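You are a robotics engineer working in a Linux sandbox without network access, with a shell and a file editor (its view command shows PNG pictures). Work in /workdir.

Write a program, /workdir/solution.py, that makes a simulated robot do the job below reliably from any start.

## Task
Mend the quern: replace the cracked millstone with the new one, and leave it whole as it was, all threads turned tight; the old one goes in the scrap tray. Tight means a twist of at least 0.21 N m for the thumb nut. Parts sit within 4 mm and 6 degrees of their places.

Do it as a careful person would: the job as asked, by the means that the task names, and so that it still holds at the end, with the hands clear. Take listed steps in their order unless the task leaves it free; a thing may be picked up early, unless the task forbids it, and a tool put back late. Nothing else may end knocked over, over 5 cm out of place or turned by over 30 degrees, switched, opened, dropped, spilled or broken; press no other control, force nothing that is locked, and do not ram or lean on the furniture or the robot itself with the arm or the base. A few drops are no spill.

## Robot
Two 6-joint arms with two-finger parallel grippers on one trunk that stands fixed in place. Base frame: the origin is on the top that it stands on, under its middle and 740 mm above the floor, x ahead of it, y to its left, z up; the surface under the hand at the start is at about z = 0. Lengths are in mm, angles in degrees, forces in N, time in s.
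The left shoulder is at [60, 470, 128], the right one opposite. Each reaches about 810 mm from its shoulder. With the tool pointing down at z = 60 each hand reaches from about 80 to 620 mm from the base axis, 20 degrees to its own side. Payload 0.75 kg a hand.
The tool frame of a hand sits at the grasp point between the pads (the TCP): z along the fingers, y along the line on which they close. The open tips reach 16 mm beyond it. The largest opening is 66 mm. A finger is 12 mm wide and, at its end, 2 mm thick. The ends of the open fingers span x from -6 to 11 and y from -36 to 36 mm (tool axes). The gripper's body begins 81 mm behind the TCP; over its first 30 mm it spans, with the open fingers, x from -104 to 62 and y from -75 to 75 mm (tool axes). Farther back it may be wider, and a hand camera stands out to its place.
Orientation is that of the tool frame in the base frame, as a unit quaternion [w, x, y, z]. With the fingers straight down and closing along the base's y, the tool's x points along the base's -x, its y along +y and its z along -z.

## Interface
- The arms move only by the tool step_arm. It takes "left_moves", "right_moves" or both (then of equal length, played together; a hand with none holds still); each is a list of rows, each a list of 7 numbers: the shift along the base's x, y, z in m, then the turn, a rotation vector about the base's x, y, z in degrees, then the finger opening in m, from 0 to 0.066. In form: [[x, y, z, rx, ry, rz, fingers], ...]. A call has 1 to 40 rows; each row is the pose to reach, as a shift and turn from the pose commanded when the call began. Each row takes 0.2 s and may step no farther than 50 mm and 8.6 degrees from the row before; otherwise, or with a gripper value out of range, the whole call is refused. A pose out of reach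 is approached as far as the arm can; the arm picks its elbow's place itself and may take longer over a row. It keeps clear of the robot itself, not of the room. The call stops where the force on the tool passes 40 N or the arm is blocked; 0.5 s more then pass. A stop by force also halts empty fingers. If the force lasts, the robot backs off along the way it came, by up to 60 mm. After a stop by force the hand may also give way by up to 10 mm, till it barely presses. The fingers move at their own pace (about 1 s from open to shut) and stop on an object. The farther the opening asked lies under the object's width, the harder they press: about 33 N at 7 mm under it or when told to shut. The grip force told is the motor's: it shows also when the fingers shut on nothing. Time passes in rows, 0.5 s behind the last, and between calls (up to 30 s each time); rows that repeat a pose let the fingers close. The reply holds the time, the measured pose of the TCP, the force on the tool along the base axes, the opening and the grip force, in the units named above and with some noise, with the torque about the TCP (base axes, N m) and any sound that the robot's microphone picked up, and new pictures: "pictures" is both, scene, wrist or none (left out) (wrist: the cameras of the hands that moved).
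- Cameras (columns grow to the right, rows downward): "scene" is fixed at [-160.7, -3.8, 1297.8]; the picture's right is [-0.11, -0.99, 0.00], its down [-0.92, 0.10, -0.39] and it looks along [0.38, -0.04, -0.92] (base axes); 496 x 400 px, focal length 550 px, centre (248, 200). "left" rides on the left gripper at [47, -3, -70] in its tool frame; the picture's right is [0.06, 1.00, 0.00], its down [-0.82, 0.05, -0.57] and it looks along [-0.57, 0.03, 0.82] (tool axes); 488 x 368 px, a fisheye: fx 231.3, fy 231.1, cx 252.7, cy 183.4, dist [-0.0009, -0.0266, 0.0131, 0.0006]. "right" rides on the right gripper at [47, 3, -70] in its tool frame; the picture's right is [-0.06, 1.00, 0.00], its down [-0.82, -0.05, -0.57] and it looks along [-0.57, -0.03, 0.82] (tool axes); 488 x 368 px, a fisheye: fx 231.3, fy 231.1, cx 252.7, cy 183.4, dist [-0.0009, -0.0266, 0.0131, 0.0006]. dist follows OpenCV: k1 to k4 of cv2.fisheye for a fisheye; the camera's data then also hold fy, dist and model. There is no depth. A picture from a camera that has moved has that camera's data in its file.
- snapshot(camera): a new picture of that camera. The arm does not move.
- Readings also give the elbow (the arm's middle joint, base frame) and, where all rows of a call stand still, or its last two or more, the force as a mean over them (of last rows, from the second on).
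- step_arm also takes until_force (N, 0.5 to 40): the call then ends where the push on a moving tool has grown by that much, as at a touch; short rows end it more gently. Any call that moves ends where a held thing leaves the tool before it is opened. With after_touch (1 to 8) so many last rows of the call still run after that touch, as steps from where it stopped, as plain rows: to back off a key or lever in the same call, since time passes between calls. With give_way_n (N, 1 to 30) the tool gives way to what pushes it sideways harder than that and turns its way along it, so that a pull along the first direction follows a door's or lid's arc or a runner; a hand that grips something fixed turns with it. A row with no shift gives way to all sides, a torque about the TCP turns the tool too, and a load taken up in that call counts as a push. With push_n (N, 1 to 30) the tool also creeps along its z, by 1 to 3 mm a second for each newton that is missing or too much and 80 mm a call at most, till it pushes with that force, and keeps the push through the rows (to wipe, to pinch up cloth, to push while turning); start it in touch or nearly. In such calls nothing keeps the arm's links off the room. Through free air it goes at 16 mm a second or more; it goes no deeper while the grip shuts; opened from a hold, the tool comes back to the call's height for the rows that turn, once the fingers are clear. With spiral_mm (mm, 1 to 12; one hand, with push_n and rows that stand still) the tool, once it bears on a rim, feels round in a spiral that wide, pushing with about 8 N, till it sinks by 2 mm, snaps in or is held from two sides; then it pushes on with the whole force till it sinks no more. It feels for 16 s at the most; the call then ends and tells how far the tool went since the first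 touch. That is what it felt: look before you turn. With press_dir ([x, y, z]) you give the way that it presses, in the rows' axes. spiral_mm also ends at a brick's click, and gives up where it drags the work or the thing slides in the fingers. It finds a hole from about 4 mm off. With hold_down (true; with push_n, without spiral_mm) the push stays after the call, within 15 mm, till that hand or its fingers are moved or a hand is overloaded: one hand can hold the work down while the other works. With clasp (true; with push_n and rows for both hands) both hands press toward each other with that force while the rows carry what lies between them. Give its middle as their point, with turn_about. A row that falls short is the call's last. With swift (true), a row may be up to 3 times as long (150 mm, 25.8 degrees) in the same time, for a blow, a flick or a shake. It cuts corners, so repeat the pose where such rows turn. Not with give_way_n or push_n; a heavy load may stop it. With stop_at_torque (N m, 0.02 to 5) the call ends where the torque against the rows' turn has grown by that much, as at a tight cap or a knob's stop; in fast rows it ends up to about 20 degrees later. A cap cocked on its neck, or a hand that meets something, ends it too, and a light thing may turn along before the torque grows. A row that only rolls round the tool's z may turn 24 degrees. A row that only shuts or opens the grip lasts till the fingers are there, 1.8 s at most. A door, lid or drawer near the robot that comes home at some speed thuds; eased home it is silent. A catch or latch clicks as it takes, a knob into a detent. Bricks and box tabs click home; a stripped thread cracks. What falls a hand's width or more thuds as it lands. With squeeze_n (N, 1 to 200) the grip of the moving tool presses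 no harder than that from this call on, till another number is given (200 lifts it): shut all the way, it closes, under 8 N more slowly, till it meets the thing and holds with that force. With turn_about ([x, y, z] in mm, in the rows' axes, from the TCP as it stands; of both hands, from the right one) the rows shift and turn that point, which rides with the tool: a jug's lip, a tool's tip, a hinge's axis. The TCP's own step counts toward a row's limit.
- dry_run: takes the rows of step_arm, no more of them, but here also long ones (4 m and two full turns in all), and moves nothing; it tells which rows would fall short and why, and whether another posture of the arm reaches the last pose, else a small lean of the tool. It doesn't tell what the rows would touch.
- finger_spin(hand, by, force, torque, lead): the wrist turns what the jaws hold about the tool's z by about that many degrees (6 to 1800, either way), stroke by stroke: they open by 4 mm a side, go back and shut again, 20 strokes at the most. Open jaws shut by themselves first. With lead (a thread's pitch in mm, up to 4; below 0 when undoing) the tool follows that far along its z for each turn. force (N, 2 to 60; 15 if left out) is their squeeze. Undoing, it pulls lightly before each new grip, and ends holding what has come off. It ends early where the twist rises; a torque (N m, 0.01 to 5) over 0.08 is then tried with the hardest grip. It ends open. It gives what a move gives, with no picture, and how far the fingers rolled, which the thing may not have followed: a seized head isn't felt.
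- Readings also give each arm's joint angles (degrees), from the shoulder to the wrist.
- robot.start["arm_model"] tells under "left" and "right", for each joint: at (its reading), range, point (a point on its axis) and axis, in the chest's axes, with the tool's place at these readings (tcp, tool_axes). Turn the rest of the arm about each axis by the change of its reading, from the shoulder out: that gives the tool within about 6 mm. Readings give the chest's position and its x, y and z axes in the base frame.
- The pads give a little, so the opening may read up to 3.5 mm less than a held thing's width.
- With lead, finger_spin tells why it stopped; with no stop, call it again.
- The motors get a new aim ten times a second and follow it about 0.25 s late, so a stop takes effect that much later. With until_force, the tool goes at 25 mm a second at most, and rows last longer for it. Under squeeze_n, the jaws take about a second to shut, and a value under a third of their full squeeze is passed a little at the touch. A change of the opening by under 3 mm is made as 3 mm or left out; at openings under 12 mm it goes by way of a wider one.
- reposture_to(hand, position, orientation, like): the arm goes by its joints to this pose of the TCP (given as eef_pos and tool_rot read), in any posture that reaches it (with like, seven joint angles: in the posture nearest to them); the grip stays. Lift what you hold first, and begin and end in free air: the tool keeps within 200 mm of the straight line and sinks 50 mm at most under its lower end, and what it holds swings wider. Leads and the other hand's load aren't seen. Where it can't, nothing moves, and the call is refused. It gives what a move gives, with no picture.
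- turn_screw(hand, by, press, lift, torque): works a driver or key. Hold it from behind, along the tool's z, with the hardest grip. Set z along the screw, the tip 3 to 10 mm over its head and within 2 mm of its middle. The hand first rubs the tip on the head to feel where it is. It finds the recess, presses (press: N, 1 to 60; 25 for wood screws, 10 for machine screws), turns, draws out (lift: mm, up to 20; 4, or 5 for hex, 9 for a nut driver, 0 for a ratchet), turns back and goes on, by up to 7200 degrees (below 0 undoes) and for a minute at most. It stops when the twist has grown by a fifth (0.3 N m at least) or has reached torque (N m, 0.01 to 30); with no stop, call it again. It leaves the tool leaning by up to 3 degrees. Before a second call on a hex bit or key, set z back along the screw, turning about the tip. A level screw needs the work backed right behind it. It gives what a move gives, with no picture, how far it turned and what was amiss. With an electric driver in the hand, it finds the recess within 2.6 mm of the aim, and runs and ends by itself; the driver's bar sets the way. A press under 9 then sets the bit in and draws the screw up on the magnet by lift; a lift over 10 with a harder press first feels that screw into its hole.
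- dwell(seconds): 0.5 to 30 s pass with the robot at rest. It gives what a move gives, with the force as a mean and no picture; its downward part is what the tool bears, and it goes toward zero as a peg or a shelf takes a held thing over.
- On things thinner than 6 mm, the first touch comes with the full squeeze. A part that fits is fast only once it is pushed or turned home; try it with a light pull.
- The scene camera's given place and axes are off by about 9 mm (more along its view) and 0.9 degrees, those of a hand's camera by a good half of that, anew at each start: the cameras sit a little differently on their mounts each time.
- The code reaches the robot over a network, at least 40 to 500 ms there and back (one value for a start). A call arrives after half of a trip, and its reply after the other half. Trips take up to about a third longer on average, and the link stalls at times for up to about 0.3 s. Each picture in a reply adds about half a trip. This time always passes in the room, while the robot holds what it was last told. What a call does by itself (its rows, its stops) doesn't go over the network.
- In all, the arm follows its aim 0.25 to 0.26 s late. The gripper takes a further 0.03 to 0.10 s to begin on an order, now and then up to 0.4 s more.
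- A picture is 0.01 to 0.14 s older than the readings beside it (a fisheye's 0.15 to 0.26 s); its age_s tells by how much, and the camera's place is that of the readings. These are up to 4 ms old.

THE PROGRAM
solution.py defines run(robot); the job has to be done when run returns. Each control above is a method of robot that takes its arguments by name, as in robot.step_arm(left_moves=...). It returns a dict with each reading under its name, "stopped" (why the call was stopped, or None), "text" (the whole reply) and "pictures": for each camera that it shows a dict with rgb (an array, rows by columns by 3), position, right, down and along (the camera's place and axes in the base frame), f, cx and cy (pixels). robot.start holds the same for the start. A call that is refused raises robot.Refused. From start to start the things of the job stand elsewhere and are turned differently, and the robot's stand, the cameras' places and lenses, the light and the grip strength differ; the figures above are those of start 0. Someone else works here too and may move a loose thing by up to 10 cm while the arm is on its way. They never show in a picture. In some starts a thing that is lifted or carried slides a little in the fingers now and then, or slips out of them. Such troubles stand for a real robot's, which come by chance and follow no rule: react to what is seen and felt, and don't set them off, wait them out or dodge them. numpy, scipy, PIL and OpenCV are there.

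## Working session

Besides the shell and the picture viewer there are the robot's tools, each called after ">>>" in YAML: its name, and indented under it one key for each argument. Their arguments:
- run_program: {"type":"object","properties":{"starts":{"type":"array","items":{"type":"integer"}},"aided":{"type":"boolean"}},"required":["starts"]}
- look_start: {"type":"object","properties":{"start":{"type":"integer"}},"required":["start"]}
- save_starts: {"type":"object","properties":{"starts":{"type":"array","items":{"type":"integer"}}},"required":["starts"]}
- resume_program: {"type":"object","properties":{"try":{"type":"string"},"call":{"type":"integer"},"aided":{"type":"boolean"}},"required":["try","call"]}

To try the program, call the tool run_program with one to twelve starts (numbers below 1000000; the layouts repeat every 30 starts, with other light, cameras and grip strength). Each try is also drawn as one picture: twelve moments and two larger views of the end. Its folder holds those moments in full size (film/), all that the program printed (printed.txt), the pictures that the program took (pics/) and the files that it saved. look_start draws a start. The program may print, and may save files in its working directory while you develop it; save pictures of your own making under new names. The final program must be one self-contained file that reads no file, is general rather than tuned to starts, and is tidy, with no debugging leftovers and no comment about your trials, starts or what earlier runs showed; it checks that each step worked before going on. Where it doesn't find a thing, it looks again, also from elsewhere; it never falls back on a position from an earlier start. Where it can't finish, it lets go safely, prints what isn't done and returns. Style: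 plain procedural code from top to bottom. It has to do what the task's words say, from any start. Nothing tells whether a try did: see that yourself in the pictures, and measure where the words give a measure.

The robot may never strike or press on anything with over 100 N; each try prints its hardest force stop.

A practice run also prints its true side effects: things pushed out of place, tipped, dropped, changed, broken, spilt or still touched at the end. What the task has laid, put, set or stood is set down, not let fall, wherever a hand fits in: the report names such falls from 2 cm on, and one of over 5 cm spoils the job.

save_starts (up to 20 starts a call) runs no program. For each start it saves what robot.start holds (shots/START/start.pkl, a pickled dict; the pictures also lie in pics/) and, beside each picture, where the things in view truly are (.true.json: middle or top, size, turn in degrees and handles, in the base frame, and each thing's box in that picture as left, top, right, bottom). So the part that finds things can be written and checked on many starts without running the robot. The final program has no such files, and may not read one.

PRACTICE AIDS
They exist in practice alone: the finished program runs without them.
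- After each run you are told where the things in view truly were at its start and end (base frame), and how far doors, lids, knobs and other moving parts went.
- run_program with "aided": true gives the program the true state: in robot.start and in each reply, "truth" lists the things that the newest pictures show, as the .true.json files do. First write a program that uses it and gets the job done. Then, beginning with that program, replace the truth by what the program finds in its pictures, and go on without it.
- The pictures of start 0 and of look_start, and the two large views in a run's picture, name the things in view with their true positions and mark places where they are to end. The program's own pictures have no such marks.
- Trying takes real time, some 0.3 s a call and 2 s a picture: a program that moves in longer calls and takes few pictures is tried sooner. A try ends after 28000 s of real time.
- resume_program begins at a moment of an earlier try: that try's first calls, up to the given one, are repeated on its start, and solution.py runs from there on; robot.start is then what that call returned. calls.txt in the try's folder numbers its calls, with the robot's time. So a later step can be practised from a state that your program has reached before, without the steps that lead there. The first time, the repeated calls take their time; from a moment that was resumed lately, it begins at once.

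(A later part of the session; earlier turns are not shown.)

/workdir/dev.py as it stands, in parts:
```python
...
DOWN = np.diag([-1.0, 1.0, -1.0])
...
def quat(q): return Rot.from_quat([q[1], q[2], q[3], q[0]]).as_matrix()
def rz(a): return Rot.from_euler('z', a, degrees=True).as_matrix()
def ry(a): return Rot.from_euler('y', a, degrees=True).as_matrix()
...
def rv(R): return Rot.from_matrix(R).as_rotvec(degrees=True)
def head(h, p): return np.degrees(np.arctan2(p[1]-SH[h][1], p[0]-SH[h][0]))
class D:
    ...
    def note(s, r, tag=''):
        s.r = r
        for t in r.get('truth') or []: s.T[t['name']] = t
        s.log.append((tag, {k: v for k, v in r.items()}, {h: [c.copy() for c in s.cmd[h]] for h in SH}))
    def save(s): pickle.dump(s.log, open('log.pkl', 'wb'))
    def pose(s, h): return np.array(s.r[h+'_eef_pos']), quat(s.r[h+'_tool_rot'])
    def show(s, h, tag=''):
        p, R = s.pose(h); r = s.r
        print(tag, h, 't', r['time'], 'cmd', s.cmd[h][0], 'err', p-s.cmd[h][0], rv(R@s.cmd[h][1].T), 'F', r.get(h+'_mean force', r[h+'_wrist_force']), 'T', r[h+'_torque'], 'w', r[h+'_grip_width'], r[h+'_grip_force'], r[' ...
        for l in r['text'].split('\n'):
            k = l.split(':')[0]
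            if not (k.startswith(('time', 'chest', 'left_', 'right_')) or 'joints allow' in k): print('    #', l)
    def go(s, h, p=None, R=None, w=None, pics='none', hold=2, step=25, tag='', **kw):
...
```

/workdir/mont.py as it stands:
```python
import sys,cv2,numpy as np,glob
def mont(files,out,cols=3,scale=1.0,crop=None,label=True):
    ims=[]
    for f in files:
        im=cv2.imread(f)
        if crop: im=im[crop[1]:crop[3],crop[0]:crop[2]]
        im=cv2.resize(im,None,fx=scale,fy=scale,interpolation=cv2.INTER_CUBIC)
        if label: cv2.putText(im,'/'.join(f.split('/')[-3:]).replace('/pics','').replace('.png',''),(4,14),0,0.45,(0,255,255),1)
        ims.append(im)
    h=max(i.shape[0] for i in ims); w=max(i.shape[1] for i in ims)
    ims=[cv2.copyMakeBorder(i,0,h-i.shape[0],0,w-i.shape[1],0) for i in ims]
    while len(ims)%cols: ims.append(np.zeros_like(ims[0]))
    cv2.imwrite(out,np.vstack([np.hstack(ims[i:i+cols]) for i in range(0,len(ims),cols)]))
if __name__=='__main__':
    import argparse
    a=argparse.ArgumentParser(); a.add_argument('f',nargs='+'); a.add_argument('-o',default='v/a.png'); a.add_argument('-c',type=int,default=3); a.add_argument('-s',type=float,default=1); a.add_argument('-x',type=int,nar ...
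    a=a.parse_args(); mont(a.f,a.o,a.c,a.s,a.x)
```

>>> run_program:
  starts: [0]
  aided: true

```text
start 0: the program ran to its end; ended at 49 s after 49 calls; force stops 0; side effects: none; picture: runs/004_start0/film.png
truly, at the start (base frame, mm): quern base middle [317.0, -12.0, 75.0], turned -48.0 degrees; millstone middle [303.0, 202.0, 40.0], turned 93.0 degrees; quern crank middle [312.0, -6.0, 140.0], turned -48.0 degrees; thumb nut middle [311.0, -5.0, 130.0], turned -48.0 degrees; cracked millstone middle [311.0, -5.0, 94.0], turned -48.0 degrees; scrap top [244.0, -213.0, 15.0], turned -88.0 degrees; scrap tray middle [244.0, -213.0, 22.0], turned -88.0 degrees; quern board middle [308.0, -18.0, 6.0], turned -88.0 degrees; quern leaflet middle [645.0, -22.0, 133.0], turned -77.0 degrees
truly, at the end (base frame, mm): quern base middle [317.0, -12.0, 75.0], turned -48.0 degrees; millstone middle [303.0, 202.0, 40.0], turned 93.0 degrees; quern crank middle [312.0, -6.0, 140.0], turned -48.0 degrees; thumb nut middle [311.0, -5.0, 130.0], turned -48.0 degrees; cracked millstone middle [311.0, -5.0, 94.0], turned -48.0 degrees; scrap top [244.0, -213.0, 15.0], turned -88.0 degrees; quern board middle [308.0, -18.0, 6.0], turned -88.0 degrees; scrap tray middle [244.0, -213.0, 22.0], turned -88.0 degrees; quern leaflet middle [645.0, -22.0, 133.0], turned -77.0 degrees
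04, 0.03, 0.01] w 66.0 0.0 
ax1 right t 31.8 cmd [311.  -7. 190.] err [ -0.8   1.  -12.7] [-1.1  1.5 -0.3] F [4.9, 8.8, 3.0] T [-0.1, 0.05, 0.01] w 66.0 0.1 
ax1 right t 32.7 cmd [311.  -9. 190.] err [ -1.2   1.1 -13.2] [-1.1  1.5 -0.3] F [4.3, 9.3, 1.7] T [-0.09, 0.07, 0.03] w 66.0 0.0 
ax1 right t 33.5 cmd [311.  -5. 190.] err [-0.7 -1.9 -4.4] [-0.4  1.1 -0.3] F [-3.3, -4.7, -2.8] T [0.11, -0.03, 0.01] w 66.0 0.0 
ax2 right t 34.4 cmd [311.  -5. 191.] err [-0.6 -1.6 -0.1] [ 0.   0.8 -0.2] F [-4.1, -7.4, -2.6] T [0.1, -0.03, -0.01] w 66.0 0.1 
ax2 right t 35.2 cmd [311.  -5. 192.] err [-0.6 -1.5 -0.9] [ 0.   0.8 -0.2] F [-2.4, -6.2, -3.0] T [0.06, -0.01, -0.01] w 66.0 0.0 
ax2 right t 36.0 cmd [311.  -5. 193.] err [-0.6 -1.7  0.4] [ 0.   0.8 -0.2] F [-4.7, -7.2, -4.0] T [0.08, -0.07, -0.03] w 66.0 0.1 
ax2 right t 36.9 cmd [311.  -5. 194.] err [-0.6 -1.7 -0.6] [ 0.   0.8 -0.2] F [-3.3, -5.5, -2.5] T [0.08, -0.03, -0.01] w 66.0 0.0 
ax2 right t 37.7 cmd [311.  -5. 196.] err [-0.8 -2.  -0.1] [ 0.   0.8 -0.2] F [-4.2, -8.1, -2.5] T [0.06, -0.03, -0.02] w 66.0 0.0 
ax2 right t 38.5 cmd [311.  -5. 198.] err [-0.9 -2.1 -0.1] [ 0.   0.8 -0.2] F [-3.8, -8.5, -2.6] T [0.05, -0.04, 0.0] w 66.0 0.1 
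ax2 right t 39.4 cmd [311.  -5. 197.] err [-0.6 -1.8  1.4] [ 0.2  0.8 -0.3] F [0.2, 1.5, 2.5] T [-0.11, 0.03, 0.04] w 66.0 0.0 
ax2 right t 40.2 cmd [311.  -5. 196.] err [-0.6 -1.7  2.1] [ 0.2  0.8 -0.3] F [-3.0, -5.4, -1.9] T [0.02, -0.01, -0.03] w 66.0 0.1 
ax2 right t 41.0 cmd [311.  -5. 195.] err [-0.4 -1.3  3. ] [ 0.4  0.7 -0.3] F [0.3, 1.2, 2.2] T [-0.08, 0.07, 0.02] w 66.0 0.1 
ax2 right t 42.0 cmd [311.  -5. 194.] err [-0.1 -0.7  2. ] [ 0.2  0.8 -0.3] F [1.3, 2.3, 1.6] T [-0.06, 0.03, 0.01] w 66.0 0.0 
ax2 right t 42.8 cmd [311.  -5. 192.] err [-0.1 -0.6 -2.7] [-0.2  1.  -0.3] F [2.8, 4.0, 2.6] T [-0.14, 0.03, 0.0] w 66.0 0.0 
ax2 right t 43.7 cmd [311.  -5. 190.] err [ 0.1 -0.6 -4.4] [-0.4  1.1 -0.3] F [2.1, 5.1, 2.4] T [-0.07, 0.05, 0.0] w 66.0 0.0 
ax2 right t 44.5 cmd [311.  -5. 188.] err [ 0.2 -0.6 -5.8] [-0.4  1.2 -0.3] F [3.4, 6.5, 2.3] T [-0.12, 0.06, -0.02] w 66.0 0.1 
ax2 right t 45.3 cmd [311.  -5. 186.] err [ 0.1 -0.2 -5.1] [-0.4  1.2 -0.3] F [2.6, 5.6, 3.1] T [-0.06, 0.03, -0.02] w 66.0 0.0 
ax2 right t 46.2 cmd [311.  -5. 190.] err [-0.4 -1.2 -8.9] [-0.8  1.3 -0.3] F [1.1, 0.0, -1.3] T [0.06, -0.01, -0.04] w 66.0 0.1 
wait right t 49.0 cmd [311.  -5. 190.] err [-0.6 -1.1 -8.2] [-0.7  1.3 -0.3] F [0.12, 0.4, -1.16] T [0.09, -0.02, -0.02] w 66.0 0.0
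```

```bash
cd /workdir; cut -c1-150 runs/004_start0/printed.txt | head -36; python3 mont.py runs/004_start0/pics/00[1-9]_right.png -c 2 -s 1.5
```

```text
 left t 2.4 cmd [250. 300. 270.] err [ 0.  -2.2  3.1] [-0.3 -0.1  0.1] F [1.98, -2.29, 1.47] T [-0.05, -0.09, 0.01] w 66.0 0.1 
 right t 5.2 cmd [282.5 -57.8 220. ] err [-0.8 -2.9  2.1] [ 0.1  0.9 -0.5] F [-1.77, -3.4, -1.19] T [-0.03, 0.02, 0.0] w 66.0 0.0 
 right t 7.7 cmd [311.  -5. 190.] err [ 0.7 -1.1  0.5] [-0.   0.9 -0.3] F [-3.59, -6.72, -2.71] T [0.1, -0.06, -0.02] w 66.0 0.0 
ax0 right t 8.6 cmd [312.  -5. 190.] err [-0.3 -1.1  0.6] [-0.   0.9 -0.3] F [-3.5, -7.3, -4.4] T [0.08, -0.04, -0.01] w 66.0 0.0 
ax0 right t 9.4 cmd [313.  -5. 190.] err [-1.2 -1.   1. ] [-0.   0.9 -0.3] F [-3.8, -5.9, -3.9] T [0.07, -0.04, -0.02] w 66.0 0.0 
ax0 right t 10.3 cmd [314.  -5. 190.] err [-2.  -0.7  0.3] [-0.   0.9 -0.2] F [-3.7, -7.9, -2.9] T [0.08, -0.04, 0.0] w 66.0 0.0 
ax0 right t 11.1 cmd [315.  -5. 190.] err [-2.1 -0.3  0.4] [-0.   0.9 -0.2] F [-4.2, -7.3, -2.7] T [0.09, 0.02, -0.01] w 66.0 0.0 
ax0 right t 11.9 cmd [317.  -5. 190.] err [-1.9 -0.1 -0.7] [-0.   0.9 -0.2] F [-4.9, -7.3, -2.6] T [0.09, -0.03, 0.03] w 66.0 0.0 
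ax0 right t 12.9 cmd [319.  -5. 190.] err [-2.  -0.8 -0.4] [-0.   0.9 -0.2] F [-4.6, -6.3, -2.8] T [0.07, 0.01, -0.03] w 66.0 0.1 
ax0 right t 13.7 cmd [318.  -5. 190.] err [-0.8 -0.5 -0.4] [-0.   0.9 -0.2] F [-3.6, -7.9, -3.7] T [0.03, -0.03, 0.01] w 66.0 0.1 
ax0 right t 14.6 cmd [317.  -5. 190.] err [-0.2 -0.6 -3.2] [-0.2  1.1 -0.3] F [1.8, 4.6, 1.4] T [-0.08, 0.06, 0.02] w 66.0 0.0 
ax0 right t 15.4 cmd [316.  -5. 190.] err [ 0.7 -0.7 -4.9] [-0.4  1.1 -0.1] F [3.1, 5.4, 1.6] T [-0.07, 0.04, 0.03] w 66.0 0.1 
ax0 right t 16.2 cmd [315.  -5. 190.] err [ 1.2 -0.4 -6. ] [-0.4  1.2 -0.1] F [2.8, 5.7, 2.5] T [-0.05, 0.08, -0.01] w 66.0 0.0 
ax0 right t 17.1 cmd [313.  -5. 190.] err [ 1.   0.1 -9.9] [-0.8  1.4 -0.1] F [4.2, 8.1, 2.5] T [-0.05, 0.06, -0.01] w 66.0 0.0 
ax0 right t 18.1 cmd [311.  -5. 190.] err [  1.7   0.5 -12. ] [-1.   1.5 -0.1] F [5.2, 9.1, 3.1] T [-0.08, 0.04, 0.01] w 66.0 0.0 
ax0 right t 19.0 cmd [309.  -5. 190.] err [  2.    0.  -13.4] [-1.2  1.6 -0.3] F [5.1, 8.0, 2.2] T [-0.05, 0.07, -0.03] w 66.0 0.0 
ax0 right t 19.8 cmd [307.  -5. 190.] err [  1.9   0.4 -13.2] [-1.2  1.6 -0.1] F [4.9, 10.0, 1.9] T [-0.06, 0.06, 0.01] w 66.0 0.0 
ax0 right t 20.7 cmd [311.  -5. 190.] err [ -2.    0.2 -11. ] [-1.   1.5 -0.1] F [-0.7, -2.1, -2.7] T [0.09, -0.02, -0.02] w 66.0 0.1 
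ax1 right t 21.5 cmd [311.  -4. 190.] err [-1.5 -0.4 -8.1] [-0.7  1.3 -0.1] F [-1.7, -4.2, -2.6] T [0.14, -0.06, -0.04] w 66.0 0.1 
ax1 right t 22.5 cmd [311.  -3. 190.] err [-1.3 -0.9 -5.5] [-0.4  1.1 -0.1] F [-1.0, -2.5, -1.6] T [0.05, -0.06, 0.01] w 66.0 0.1 
ax1 right t 23.4 cmd [311.  -2. 190.] err [-1.1 -1.4 -2.5] [-0.2  1.  -0.1] F [-2.3, -6.2, -2.8] T [0.05, -0.02, 0.04] w 66.0 0.0 
ax1 right t 24.2 cmd [311.  -1. 190.] err [-0.7 -2.  -0.3] [-0.   0.9 -0.1] F [-4.0, -7.9, -3.6] T [0.09, -0.04, -0.02] w 66.0 0.0 
ax1 right t 25.0 cmd [311.   1. 190.] err [ 0.3 -2.4  0. ] [-0.   0.9 -0.1] F [-4.5, -8.2, -3.8] T [0.09, -0.02, 0.02] w 66.0 0.0 
ax1 right t 25.9 cmd [311.   3. 190.] err [ 0.7 -2.8 -1. ] [-0.   0.9 -0.3] F [-4.2, -6.5, -2.6] T [0.08, -0.05, 0.01] w 66.0 0.1 
ax1 right t 26.7 cmd [311.   2. 190.] err [ 0.5 -2.  -0.9] [-0.   0.9 -0.1] F [-3.8, -6.1, -3.8] T [0.09, -0.06, -0.01] w 66.0 0.0 
ax1 right t 27.6 cmd [311.   1. 190.] err [ 0.6 -1.  -4.8] [-0.4  1.1 -0.1] F [1.8, 4.4, 1.3] T [-0.05, 0.02, 0.0] w 66.0 0.0 
ax1 right t 28.5 cmd [311.   0. 190.] err [ 0.3 -0.2 -8.5] [-0.7  1.3 -0.1] F [3.4, 6.7, 1.0] T [-0.09, 0.04, -0.01] w 66.0 0.1 
ax1 right t 29.3 cmd [311.  -1. 190.] err [ 0.3  0.7 -8.9] [-0.8  1.3 -0.1] F [4.2, 5.1, 2.5] T [-0.02, 0.05, -0.02] w 66.0 0.0 
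ax1 right t 30.2 cmd [311.  -3. 190.] err [ -0.5   1.1 -12.6] [-1.1  1.5 -0.3] F [4.8, 9.8, 2.5] T [-0.05, 0.05, -0.01] w 66.0 0.1 
ax1 right t 31.0 cmd [311.  -5. 190.] err [ -0.9   1.5 -12.7] [-1.1  1.5 -0.3] F [5.3, 9.6, 2.1] T [-0.04, 0.03, 0.01] w 66.0 0.0 
ax1 right t 31.8 cmd [311.  -7. 190.] err [ -0.8   1.  -12.7] [-1.1  1.5 -0.3] F [4.9, 8.8, 3.0] T [-0.1, 0.05, 0.01] w 66.0 0.1 
ax1 right t 32.7 cmd [311.  -9. 190.] err [ -1.2   1.1 -13.2] [-1.1  1.5 -0.3] F [4.3, 9.3, 1.7] T [-0.09, 0.07, 0.03] w 66.0 0.0 
ax1 right t 33.5 cmd [311.  -5. 190.] err [-0.7 -1.9 -4.4] [-0.4  1.1 -0.3] F [-3.3, -4.7, -2.8] T [0.11, -0.03, 0.01] w 66.0 0.0 
ax2 right t 34.4 cmd [311.  -5. 191.] err [-0.6 -1.6 -0.1] [ 0.   0.8 -0.2] F [-4.1, -7.4, -2.6] T [0.1, -0.03, -0.01] w 66.0 0.1 
ax2 right t 35.2 cmd [311.  -5. 192.] err [-0.6 -1.5 -0.9] [ 0.   0.8 -0.2] F [-2.4, -6.2, -3.0] T [0.06, -0.01, -0.01] w 66.0 0.0 
ax2 right t 36.0 cmd [311.  -5. 193.] err [-0.6 -1.7  0.4] [ 0.   0.8 -0.2] F [-4.7, -7.2, -4.0] T [0.08, -0.07, -0.03] w 66.0 0.1 
```

View /workdir/v/a.png

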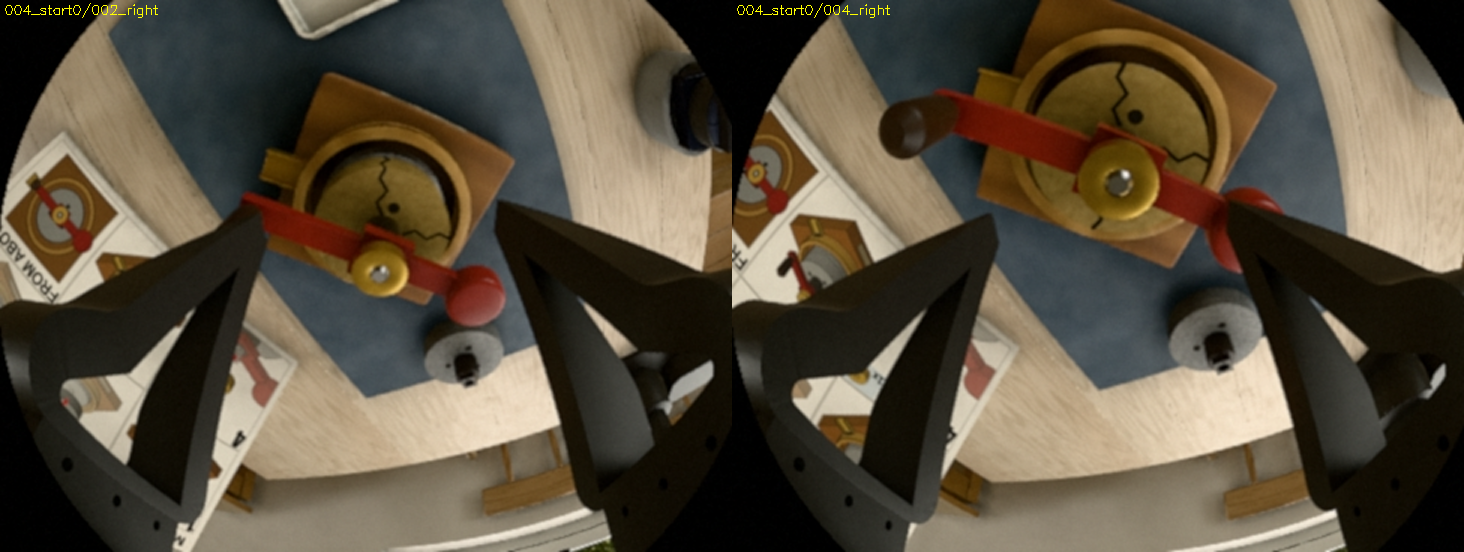

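```bash
cd /workdir; cat >> dev.py <<'EOF'
def chain(model, q):
    R = np.eye(3); t = np.zeros(3); ax = []; pt = []
    for i in (0, 1, 3, 4, 5, 6):
        a = R @ np.array(model['axis'][i]); a /= np.linalg.norm(a); p = R @ np.array(model['point'][i]) + t
        ax.append(a); pt.append(p)
        Q = Rot.from_rotvec(a*(q[i]-model['at'][i]), degrees=True).as_matrix()
        R = Q @ R; t = Q @ (t-p) + p
    tcp = R @ np.array(model['tcp']) + t
    J = np.array([np.r_[np.radians(np.cross(a, tcp-p)), a] for a, p in zip(ax, pt)]).T
    return tcp + [0, 0, 128], R @ np.array(model['tool_axes']).T, J
EOF
cat > an1.py <<'EOF'
from dev import *
import sys
np.set_printoptions(precision=2)
log=pickle.load(open(sys.argv[1]+'/log.pkl','rb')); h=sys.argv[2]
m=log[0][1]['arm_model'][h]; prev=None
for tag,r,cmd in log:
    q=np.array(r[h+'_joint angles']); p,R,J=chain(m,q)
    pm=np.array(r[h+'_eef_pos']); Rm=quat(r[h+'_tool_rot'])
    e=np.linalg.solve(J,np.r_[cmd[h][0]-pm,rv(cmd[h][1]@Rm.T)])
    dq=np.zeros(6) if prev is None else np.linalg.solve(J,np.r_[pm-prev[0],rv(Rm@prev[1].T)])
    prev=(pm,Rm)
    tau=J.T@np.r_[np.array(r[h+'_wrist_force'])/1000*57.3, r[h+'_torque']]
    print(tag,'dq',dq,'e',e,'tau',tau[:3])
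EOF
python3 an1.py runs/004_start0 right | cut -c1-140
```

```text
start dq [0. 0. 0. 0. 0. 0.] e [-0. -0. -0.  0. -0. -0.] tau [-0.09  0.03  0.16]
 dq [ 0.02  0.   -0.01  0.    0.    0.02] e [-0.02 -0.    0.01 -0.   -0.   -0.02] tau [-0.08  0.3   0.14]
 dq [  8.56   6.65  -1.92   0.92  -4.9  -52.68] e [ 0.45  0.4  -0.23 -0.85 -0.47 -0.13] tau [-0.18  0.02  0.83]
 dq [  0.02  23.12 -35.71   0.    12.74   0.03] e [ 0.43 -0.45  0.9  -0.83 -0.91 -0.08] tau [-0.15  0.99  1.88]
ax0 dq [ 0.    0.01 -0.04  0.    0.03  0.  ] e [ 0.33 -0.26  0.57 -0.83 -0.77 -0.17] tau [-0.22  1.73  2.24]
ax0 dq [-0.    0.1  -0.26  0.    0.16 -0.  ] e [ 0.24 -0.15  0.46 -0.83 -0.77 -0.27] tau [0.26 1.54 1.96]
ax0 dq [-0.    0.08 -0.01 -0.   -0.07 -0.1 ] e [ 0.15 -0.03  0.11 -0.83 -0.53 -0.25] tau [-0.27  0.9   1.89]
ax0 dq [-0.06  0.35 -0.66  0.    0.31 -0.06] e [ 0.12 -0.18  0.39 -0.83 -0.67 -0.29] tau [0.1  0.83 1.79]
ax0 dq [-0.2   0.43 -0.57 -0.    0.14 -0.2 ] e [ 0.13 -0.18  0.18 -0.83 -0.46 -0.28] tau [0.45 0.75 1.77]
ax0 dq [-0.22  0.18 -0.38 -0.    0.21 -0.21] e [ 0.15  0.08 -0.23 -0.82 -0.31 -0.26] tau [0.48 0.96 1.73]
ax0 dq [-0.    0.16 -0.3   0.    0.14 -0.  ] e [ 0.25 -0.31  0.47 -0.83 -0.63 -0.17] tau [-0.35  1.39  2.12]
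ax0 dq [ 0.03 -0.04  0.62  0.02 -0.33  0.12] e [ 0.32 -0.48  0.24 -0.84 -0.48 -0.19] tau [ 0.37 -0.35 -0.93]
ax0 dq [ 0.02  0.    0.33 -0.04 -0.17 -0.15] e [ 0.39 -0.71  0.31 -0.79 -0.48  0.06] tau [-0.03 -0.41 -1.19]
ax0 dq [ 0.04  0.05  0.13  0.06 -0.08  0.05] e [ 0.44 -0.97  0.57 -0.85 -0.58  0.1 ] tau [ 0.15 -0.89 -1.47]
ax0 dq [ 0.24 -0.03  0.82 -0.02 -0.38  0.23] e [ 0.39 -1.35  0.51 -0.83 -0.54  0.06] tau [ 0.09 -0.77 -1.88]
ax0 dq [ 0.14  0.07  0.29  0.02 -0.1   0.14] e [ 0.44 -1.84  0.98 -0.85 -0.78  0.11] tau [-0.11 -1.03 -2.24]
ax0 dq [ 0.15 -0.41  1.02 -0.04 -0.46  0.29] e [ 0.49 -1.81  0.63 -0.81 -0.62  0.02] tau [-0.4  -0.62 -1.88]
ax0 dq [ 0.22 -0.24  0.4   0.   -0.16  0.06] e [ 0.46 -1.94  0.91 -0.81 -0.76  0.15] tau [ 0.22 -0.38 -2.04]
ax0 dq [-0.03 -0.09 -0.27  0.04  0.2  -0.02] e [ 0.12 -1.06 -0.27 -0.86 -0.31 -0.21] tau [-0.22  1.22  0.99]
ax1 dq [-0.03 -0.09 -0.41  0.02  0.09 -0.03] e [ 0.2  -0.58 -0.55 -0.88 -0.09 -0.13] tau [-0.3   0.98  1.21]
ax1 dq [ 0.04 -0.05 -0.43 -0.08  0.12  0.02] e [ 0.22 -0.15 -0.82 -0.8   0.1  -0.1 ] tau [-0.15  0.62  0.75]
ax1 dq [ 0.01  0.15 -0.86 -0.02  0.46  0.02] e [ 0.26  0.1  -0.68 -0.79 -0.03 -0.07] tau [-0.44  1.04  1.62]
ax1 dq [-0.03  0.24 -0.87  0.04  0.47 -0.01] e [ 0.34  0.26 -0.55 -0.83 -0.17 -0.01] tau [-0.13  1.27  2.07]
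ax1 dq [-0.01  0.91 -1.74  0.    0.82 -0.  ] e [ 0.45  0.18 -0.35 -0.83 -0.29  0.09] tau [0.07 1.35 2.17]
ax1 dq [ 0.04  0.65 -1.    0.    0.35  0.21] e [ 0.51  0.41 -0.96 -0.83  0.1  -0.01] tau [0.35 0.82 1.59]
ax1 dq [ 0.01 -0.12  0.2  -0.   -0.08 -0.15] e [ 0.45  0.1  -0.37 -0.83 -0.18  0.09] tau [0.25 1.48 1.86]
ax1 dq [-0.    0.23  0.34 -0.02 -0.16 -0.01] e [ 0.4  -0.56  0.07 -0.81 -0.38  0.05] tau [ 0.26 -0.37 -0.91]
ax1 dq [-0.01  0.    0.73  0.08 -0.38  0.  ] e [ 0.36 -0.99  0.12 -0.89 -0.35 -0.  ] tau [ 0.07 -0.03 -1.16]
ax1 dq [ 0.03  0.01  0.06 -0.1  -0.01  0.01] e [ 0.28 -1.41  0.82 -0.79 -0.69 -0.06] tau [-0.71 -0.95 -1.52]
ax1 dq [ 0.   -0.52  1.69 -0.02 -0.76  0.14] e [ 0.18 -1.66  0.54 -0.77 -0.57 -0.3 ] tau [ 0.19 -0.72 -2.12]
ax1 dq [-0.04 -0.68  1.26 -0.   -0.58 -0.05] e [ 0.12 -1.7   0.58 -0.77 -0.57 -0.35] tau [-0.06 -0.51 -2.06]
ax1 dq [-0.14 -0.85  1.53 -0.01 -0.68 -0.15] e [ 0.15 -1.53  0.25 -0.76 -0.42 -0.3 ] tau [-0.07 -0.97 -2.19]
ax1 dq [-0.06 -0.74  1.44 -0.   -0.69 -0.07] e [ 0.11 -1.45  0.01 -0.76 -0.25 -0.34] tau [ 0.37 -0.28 -1.86]
ax1 dq [-0.01  0.06 -1.83  0.05  0.95  0.02] e [ 0.33 -0.02 -0.84 -0.8  -0.01 -0.14] tau [0.36 1.04 1.48]
ax2 dq [ 0.02 -0.09 -0.88 -0.04  0.46 -0.08] e [ 0.31  0.2  -0.39 -0.76 -0.17 -0.07] tau [0.04 0.73 1.76]
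ax2 dq [ 0.01  0.06 -0.14  0.    0.08  0.01] e [ 0.3   0.24 -0.62 -0.76  0.02 -0.08] tau [-0.45  1.11  1.68]
ax2 dq [-0.01  0.16 -0.75  0.    0.59 -0.  ] e [ 0.31  0.19 -0.27 -0.77 -0.28 -0.08] tau [0.34 1.44 2.15]
ax2 dq [-0. -0. -0.  0. -0. -0.] e [ 0.31  0.29 -0.66 -0.77  0.01 -0.07] tau [0.14 0.81 1.46]
ax2 dq [ 0.    0.12 -0.72  0.    0.59  0.01] e [ 0.31  0.4  -0.76 -0.77 -0.   -0.09] tau [-0.1   0.63  1.8 ]
ax2 dq [ 0.    0.17 -0.71  0.    0.54  0.01] e [ 0.31  0.47 -0.88 -0.77  0.05 -0.09] tau [-0.37  0.66  1.83]
ax2 dq [-0.03 -0.   -0.09  0.04 -0.06  0.08] e [ 0.33  0.36 -0.38 -0.81 -0.18 -0.18] tau [ 0.32 -1.11 -0.78]
ax2 dq [ 0.01  0.    0.05 -0.   -0.06  0.  ] e [ 0.33  0.24 -0.03 -0.81 -0.41 -0.19] tau [0.01 0.55 1.28]
ax2 dq [-0.01 -0.06  0.12  0.04 -0.22 -0.  ] e [ 0.34  0.18  0.26 -0.86 -0.48 -0.19] tau [ 0.18 -0.97 -0.68]
ax2 dq [ 0.02  0.31 -0.16 -0.04  0.01  0.01] e [ 0.32 -0.24  0.82 -0.81 -0.78 -0.19] tau [-0.02 -0.6  -0.72]
ax2 dq [ 0.01 -0.03  1.36 -0.03 -0.93 -0.01] e [ 0.31 -0.38  0.15 -0.79 -0.38 -0.18] tau [-0.3  -0.94 -1.25]
ax2 dq [-0.03  0.07  0.6   0.02 -0.42 -0.03] e [ 0.34 -0.64  0.28 -0.8  -0.51 -0.15] tau [ 0.31 -0.87 -1.35]
ax2 dq [-0.03 -0.13  0.9   0.06 -0.67 -0.03] e [ 0.37 -0.68  0.08 -0.86 -0.37 -0.12] tau [ 0.03 -0.68 -1.54]
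ax2 dq [ 0.03  0.01  0.23 -0.   -0.24  0.03] e [ 0.34 -0.87  0.55 -0.86 -0.66 -0.15] tau [ 0.18 -1.24 -1.69]
ax2 dq [ 0.03  0.01 -0.05 -0.08  0.35  0.01] e [ 0.31 -0.54 -0.78 -0.77  0.04 -0.15] tau [-0.55  0.66  0.25]
wait dq [-0.01 -0.03 -0.09  0.1   0.06  0.01] e [ 0.32 -0.51 -0.7  -0.88 -0.01 -0.16] tau [-0.55  0.95  0.37]
```

```bash
cd /workdir; cat >> dev.py <<'EOF'
def settle(d, h, p, R, tol=0.8, n=6, pics='none', quiet=False):
    p = np.array(p, float)
    for i in range(n):
        pm, Rm = d.pose(h)
        e = p - pm; a = rv(R @ Rm.T)
        if np.linalg.norm(e) < tol and np.linalg.norm(a) < 0.5: break
        d.go(h, d.cmd[h][0] + e*0.9, Rot.from_rotvec(a*0.9, degrees=True).as_matrix() @ d.cmd[h][1], hold=0, step=10, tag='settle')
        print('     rest', p - d.pose(h)[0], rv(R @ d.pose(h)[1].T))
def snap(d, c, tag=''):
    r = d.robot.snapshot(camera=c); 
    d.log.append((tag, dict(d.r, pictures=r['pictures'], truth=r.get('truth')), None))
    for t in r.get('truth') or []: d.T[t['name']] = t
    return r
def tr(d, *names):
    for n in names: t = d.T[n]; print('     truth', n, t['centre'], 'yaw', t['yaw'], 'tilt', t['tilt'])
EOF
cat > solution.py <<'EOF'
import sys; sys.path.insert(0, '/workdir')
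from dev import *
def run(robot):
    d = D(robot)
    nut = np.array(d.T['thumb nut']['centre'])
    Rl = rz(head('left', nut)) @ ry(-30) @ DOWN
    ul = np.array([np.cos(np.radians(head('left', nut))), np.sin(np.radians(head('left', nut))), 0])
    d.go('left', nut - 150*ul + [0, 0, 20], Rl, pics='wrist')
    h = 'right'
    R = rz(head(h, nut)) @ DOWN
    u = np.array([np.cos(np.radians(head(h, nut))), np.sin(np.radians(head(h, nut))), 0])
    p = np.array([nut[0], nut[1], 190.])
    d.go(h, p - 60*u + [0, 0, 30], R, pics='wrist')
    d.go(h, p, R, step=10)
    p[2] = 165
    d.go(h, p, R, step=10)
    settle(d, h, p, R); print(snap(d, h)['text']); snap(d, 'left')
    p[2] = 143
    d.go(h, d.cmd[h][0] - [0, 0, 22], step=5)
    settle(d, h, p, R); snap(d, h); snap(d, 'left')
    d.go(h, w=20, pics='wrist', squeeze_n=15); snap(d, 'left')
    tr(d, 'thumb nut', 'quern crank', 'quern base')
    d.save()
EOF
```

```text
(no output)
```

>>> run_program:
  starts: [0]
  aided: true

```text
start 0: the program ran to its end; ended at 27 s after 23 calls; force stops 0; side effects: mm nut is still touched; picture: runs/005_start0/film.png
truly, at the start (base frame, mm): quern base middle [317.0, -12.0, 75.0], turned -48.0 degrees; millstone middle [303.0, 202.0, 40.0], turned 93.0 degrees; quern crank middle [312.0, -6.0, 140.0], turned -48.0 degrees; thumb nut middle [311.0, -5.0, 130.0], turned -48.0 degrees; cracked millstone middle [311.0, -5.0, 94.0], turned -48.0 degrees; scrap top [244.0, -213.0, 15.0], turned -88.0 degrees; scrap tray middle [244.0, -213.0, 22.0], turned -88.0 degrees; quern board middle [308.0, -18.0, 6.0], turned -88.0 degrees; quern leaflet middle [645.0, -22.0, 133.0], turned -77.0 degrees
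truly, at the end (base frame, mm): quern base middle [317.0, -12.0, 75.0], turned -48.0 degrees; millstone middle [303.0, 202.0, 40.0], turned 93.0 degrees; quern crank middle [312.0, -6.0, 140.0], turned -48.0 degrees; thumb nut middle [311.0, -5.0, 130.0], turned -48.0 degrees; cracked millstone middle [311.0, -5.0, 94.0], turned -48.0 degrees; scrap top [244.0, -213.0, 15.0], turned -88.0 degrees; quern board middle [308.0, -18.0, 6.0], turned -88.0 degrees; scrap tray middle [244.0, -213.0, 22.0], turned -88.0 degrees; quern leaflet middle [645.0, -22.0, 133.0], turned -77.0 degrees
05] w 66.0 0.1 
     rest [-0.5  0.   1.1] [-0.4  0.   0. ]
settle right t 11.9 cmd [310.2  -4.5 177.3] err [ -0.1  -1.9 -10.5] [-0.9  1.5 -0.1] F [-1.9, -1.6, -1.7] T [0.12, -0.02, 0.01] w 66.0 0.0 
     rest [ 0.9  1.4 -1.8] [ 0.   0.  -0.1]
settle right t 12.8 cmd [311.   -3.2 175.7] err [-0.7 -2.  -5.5] [-0.5  1.3 -0.1] F [-2.2, -4.8, -1.9] T [0.09, 0.01, 0.03] w 66.0 0.0 
     rest [ 0.7  0.2 -5.2] [-0.4  0.2 -0.1]
settle right t 13.6 cmd [311.6  -3.  171. ] err [-0.  -0.6 -1.6] [ 0.2  0.9 -0. ] F [1.2, 1.7, 1.7] T [0.0, 0.1, 0.02] w 66.0 0.0 
     rest [-0.6 -1.4 -4.4] [-0.8  0.5 -0.1]
settle right t 14.4 cmd [311.1  -4.3 167.1] err [-0.9 -1.3 -0.1] [0.1 1.  0. ] F [-3.4, -6.0, -2.1] T [0.07, -0.06, -0.03] w 66.0 0.2 
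     rest [ 0.8  0.6 -2. ] [ 0.1 -0.1 -0.1]
settle right t 15.3 cmd [311.8  -3.7 165.3] err [-1.6 -1.8  0.7] [-0.   1.1  0. ] F [-2.9, -4.3, -0.3] T [-0.01, -0.02, -0.02] w 66.0 0.1 
     rest [ 0.8  0.5 -1. ] [ 0.2 -0.  -0.1]
taken
 right t 17.7 cmd [311.8  -3.7 143.3] err [-1.4 -1.3 -4.6] [-0.5  1.3  0.1] F [2.62, 4.88, 1.68] T [-0.08, 0.06, -0.03] w 66.0 0.0 
settle right t 18.5 cmd [312.4  -3.7 147.1] err [ -1.7  -1.2 -10.8] [-1.   1.5  0.2] F [1.8, 2.5, -0.6] T [0.1, -0.02, 0.03] w 66.0 0.1 
     rest [ 0.3 -0.1  6.7] [ 0.5 -0.2 -0.1]
settle right t 19.3 cmd [312.6  -3.8 153.2] err [ -2.   -1.6 -16.4] [-1.5  1.9  0.3] F [0.8, 1.7, -2.6] T [0.06, 0.0, 0.04] w 66.0 0.0 
     rest [0.4 0.4 6.2] [ 0.6 -0.4 -0.1]
settle right t 20.1 cmd [313.   -3.5 158.7] err [ -1.8  -1.3 -14.3] [-1.2  1.6  0.3] F [2.5, 6.2, 0.8] T [-0.08, 0.02, -0.01] w 66.0 0.1 
     rest [-0.2 -0.2 -1.4] [-0.3  0.2  0. ]
settle right t 21.0 cmd [312.8  -3.6 157.5] err [ -2.5  -1.6 -10.8] [-0.9  1.6  0.2] F [-0.9, -1.6, -2.1] T [0.04, -0.06, -0.02] w 66.0 0.0 
     rest [ 0.7  0.2 -3.7] [-0.3  0.1  0. ]
settle right t 21.8 cmd [313.4  -3.5 154.2] err [-2.5 -0.9 -7.3] [-0.5  1.5  0.2] F [0.0, 2.0, -0.2] T [-0.1, 0.05, -0.01] w 66.0 0.0 
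     rest [ 0.1 -0.6 -3.9] [-0.5  0.1  0. ]
settle right t 22.9 cmd [313.5  -4.  150.6] err [-2.4 -1.3 -1.6] [-0.2  1.3  0. ] F [-2.3, -2.9, -0.9] T [-0.03, -0.02, -0.03] w 66.0 0.0 
     rest [-0.1  0.3 -6. ] [-0.3  0.2  0.1]
 right t 26.3 cmd [313.5  -4.  150.6] err [-3.9 -0.5 -2.1] [-0.2  1.4  0.3] F [-0.69, -1.01, 0.32] T [-0.16, -0.05, 0.0] w 29.3 16.4 
     truth thumb nut [311.0, -5.0, 130.0] yaw -48.0 tilt 0
     truth quern crank [312.0, -6.0, 140.0] yaw -48.0 tilt 0
     truth quern base [317.0, -12.0, 75.0] yaw -48.0 tilt 0
```

```bash
cd /workdir; cat >> dev.py <<'EOF'
def ik(model, p, R, q):
    q = np.array(q, float)
    for i in range(30):
        pp, RR, J = chain(model, q)
        dq = np.linalg.solve(J, np.r_[p-pp, rv(R@RR.T)])
        q[[0, 1, 3, 4, 5, 6]] += dq*min(1, 10/max(1e-9, abs(dq).max()))
        if abs(dq).max() < 1e-4: break
    return q
def toquat(R):
    x, y, z, w = Rot.from_matrix(R).as_quat(); return [float(w), float(x), float(y), float(z)]
EOF
cat > solution.py <<'EOF'
import sys; sys.path.insert(0, '/workdir')
from dev import *
import io, contextlib
np.set_printoptions(precision=2)
def run(robot):
    d = D(robot)
    h = 'right'; m = robot.start['arm_model'][h]
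    nut = np.array(d.T['thumb nut']['centre'])
    p = np.array([nut[0], nut[1]-30, 190.]); R = rz(head(h, nut)) @ DOWN
    d.go('left', [250, 300, 270])
    r = robot.reposture_to(hand=h, position=p.tolist(), orientation=toquat(R)); d.cmd[h] = [p, R]; d.note(r); d.show(h)
    q0 = ik(m, p, R, r[h+'_joint angles']); I = [0, 1, 3, 4, 5, 6]
    def to(q, tag):
        pp, RR, J = chain(m, q)
        with contextlib.redirect_stdout(io.StringIO()): r = d.go(h, pp, RR, hold=0)
        qm = ik(m, *d.pose(h), q)
        print(tag, 'c', (q-q0)[I], 'e', (q-qm)[I], 'rd', np.array(r[h+'_joint angles'])[I]-qm[I])
    to(q0, 'zero'); to(q0, 'zero')
    for j, amp in ((1, 0.5), (3, 0.5), (0, 0.2), (4, 0.4), (5, 0.4), (6, 0.4)):
        for k in [-1, -2, -3, -4, -4, -5, -6, -5, -4, -3, -2, -1, 0, 0]:
            q = q0.copy(); q[j] += k*amp; to(q, 'j%d' % j)
    d.save()
EOF
```

```text
(no output)
```

>>> run_program:
  starts: [0]
  aided: true

```text
start 0: the program ran to its end; ended at 77 s after 88 calls; force stops 0; side effects: none; picture: runs/006_start0/film.png
truly, at the start (base frame, mm): quern base middle [317.0, -12.0, 75.0], turned -48.0 degrees; millstone middle [303.0, 202.0, 40.0], turned 93.0 degrees; quern crank middle [312.0, -6.0, 140.0], turned -48.0 degrees; thumb nut middle [311.0, -5.0, 130.0], turned -48.0 degrees; cracked millstone middle [311.0, -5.0, 94.0], turned -48.0 degrees; scrap top [244.0, -213.0, 15.0], turned -88.0 degrees; scrap tray middle [244.0, -213.0, 22.0], turned -88.0 degrees; quern board middle [308.0, -18.0, 6.0], turned -88.0 degrees; quern leaflet middle [645.0, -22.0, 133.0], turned -77.0 degrees
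truly, at the end (base frame, mm): quern base middle [317.0, -12.0, 75.0], turned -48.0 degrees; millstone middle [303.0, 202.0, 40.0], turned 93.0 degrees; quern crank middle [312.0, -6.0, 140.0], turned -48.0 degrees; thumb nut middle [311.0, -5.0, 130.0], turned -48.0 degrees; cracked millstone middle [311.0, -5.0, 94.0], turned -48.0 degrees; scrap top [244.0, -213.0, 15.0], turned -88.0 degrees; quern board middle [308.0, -18.0, 6.0], turned -88.0 degrees; scrap tray middle [244.0, -213.0, 22.0], turned -88.0 degrees; quern leaflet middle [645.0, -22.0, 133.0], turned -77.0 degrees
  0. ] e [ 0.06 -0.84 -0.27 -0.02 -0.62  0.01] rd [-0.05 -0.11  0.1   0.08 -0.08 -0.01]
j5 c [ 0.  0.  0.  0. -2.  0.] e [ 0.09 -0.71 -0.48  0.05  0.21 -0.06] rd [-0.02  0.03 -0.12 -0.05  0.06 -0.07]
j5 c [ 0.   0.   0.   0.  -1.6  0. ] e [ 0.08 -0.72 -0.26 -0.03 -0.21  0.03] rd [-0.03  0.01 -0.09 -0.03  0.04  0.01]
j5 c [ 0.   0.   0.   0.  -1.2  0. ] e [ 0.03 -0.82 -0.17  0.01  0.05 -0.02] rd [-0.08 -0.09  0.1   0.01 -0.11 -0.04]
j5 c [ 0.   0.   0.   0.  -0.8  0. ] e [ 0.06 -0.76 -0.39  0.1   0.29 -0.07] rd [-0.04 -0.02 -0.02  0.    0.04 -0.09]
j5 c [ 0.   0.   0.   0.  -0.4  0. ] e [ 0.08 -0.78 -0.38 -0.03 -0.01  0.03] rd [-0.03 -0.04 -0.01 -0.03  0.03  0.01]
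j5 c [0. 0. 0. 0. 0. 0.] e [ 0.07 -0.85 -0.42 -0.    0.09  0.03] rd [-0.03 -0.11  0.14  0.   -0.07  0.01]
j5 c [0. 0. 0. 0. 0. 0.] e [ 0.08 -0.85 -0.36 -0.01 -0.23  0.04] rd [ 0.08 -0.02  0.11 -0.11 -0.18  0.02]
j6 c [ 0.   0.   0.   0.   0.  -0.4] e [ 0.04 -0.83 -0.4   0.05 -0.11 -0.14] rd [ 0.04  0.01  0.07  0.05 -0.06  0.04]
j6 c [ 0.   0.   0.   0.   0.  -0.8] e [ 0.01 -0.8  -0.42  0.09 -0.27 -0.41] rd [ 0.01  0.03  0.05  0.09 -0.02 -0.03]
j6 c [ 0.   0.   0.   0.   0.  -1.2] e [ 0.04 -0.77 -0.49  0.01  0.08 -0.38] rd [ 0.03  0.06 -0.02  0.01  0.03 -0.  ]
j6 c [ 0.   0.   0.   0.   0.  -1.6] e [ 0.05 -0.77 -0.47 -0.04 -0.04 -0.42] rd [ 0.05  0.06 -0.   -0.04  0.01 -0.04]
j6 c [ 0.   0.   0.   0.   0.  -1.6] e [ 0.05 -0.8  -0.43 -0.04 -0.05 -0.42] rd [ 0.04  0.04 -0.06 -0.04 -0.01 -0.04]
j6 c [ 0.  0.  0.  0.  0. -2.] e [ 0.05 -0.8  -0.43 -0.04 -0.05 -0.26] rd [ 0.04  0.04 -0.06 -0.04 -0.01  0.12]
j6 c [ 0.   0.   0.   0.   0.  -2.4] e [ 0.04 -0.8  -0.43 -0.03 -0.05 -0.4 ] rd [ 0.04  0.04 -0.06 -0.03 -0.01 -0.02]
j6 c [ 0.  0.  0.  0.  0. -2.] e [ 0.04 -0.83 -0.36 -0.03 -0.09  0.05] rd [ 0.03  0.01  0.   -0.03 -0.05 -0.07]
j6 c [ 0.   0.   0.   0.   0.  -1.6] e [ 0.04 -0.87 -0.1   0.01 -0.46  0.24] rd [ 0.03 -0.03  0.06  0.01 -0.12  0.02]
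j6 c [ 0.   0.   0.   0.   0.  -1.2] e [ 0.05 -0.91 -0.01  0.01 -0.51  0.29] rd [ 0.04 -0.08  0.15  0.01 -0.17 -0.03]
j6 c [ 0.   0.   0.   0.   0.  -0.8] e [ 0.05 -0.91 -0.01  0.   -0.51  0.28] rd [ 0.04 -0.07  0.15  0.   -0.17 -0.04]
j6 c [ 0.   0.   0.   0.   0.  -0.4] e [ 0.09 -0.85 -0.1  -0.1  -0.42  0.46] rd [ 0.08 -0.02 -0.04 -0.1  -0.08  0.04]
j6 c [0. 0. 0. 0. 0. 0.] e [ 0.04 -0.93  0.03 -0.01 -0.53  0.41] rd [ 0.04 -0.1   0.09 -0.01 -0.19 -0.01]
j6 c [0. 0. 0. 0. 0. 0.] e [ 0.04 -0.93  0.03 -0.01 -0.53  0.41] rd [ 0.04 -0.1   0.09 -0.01 -0.19 -0.01]
```

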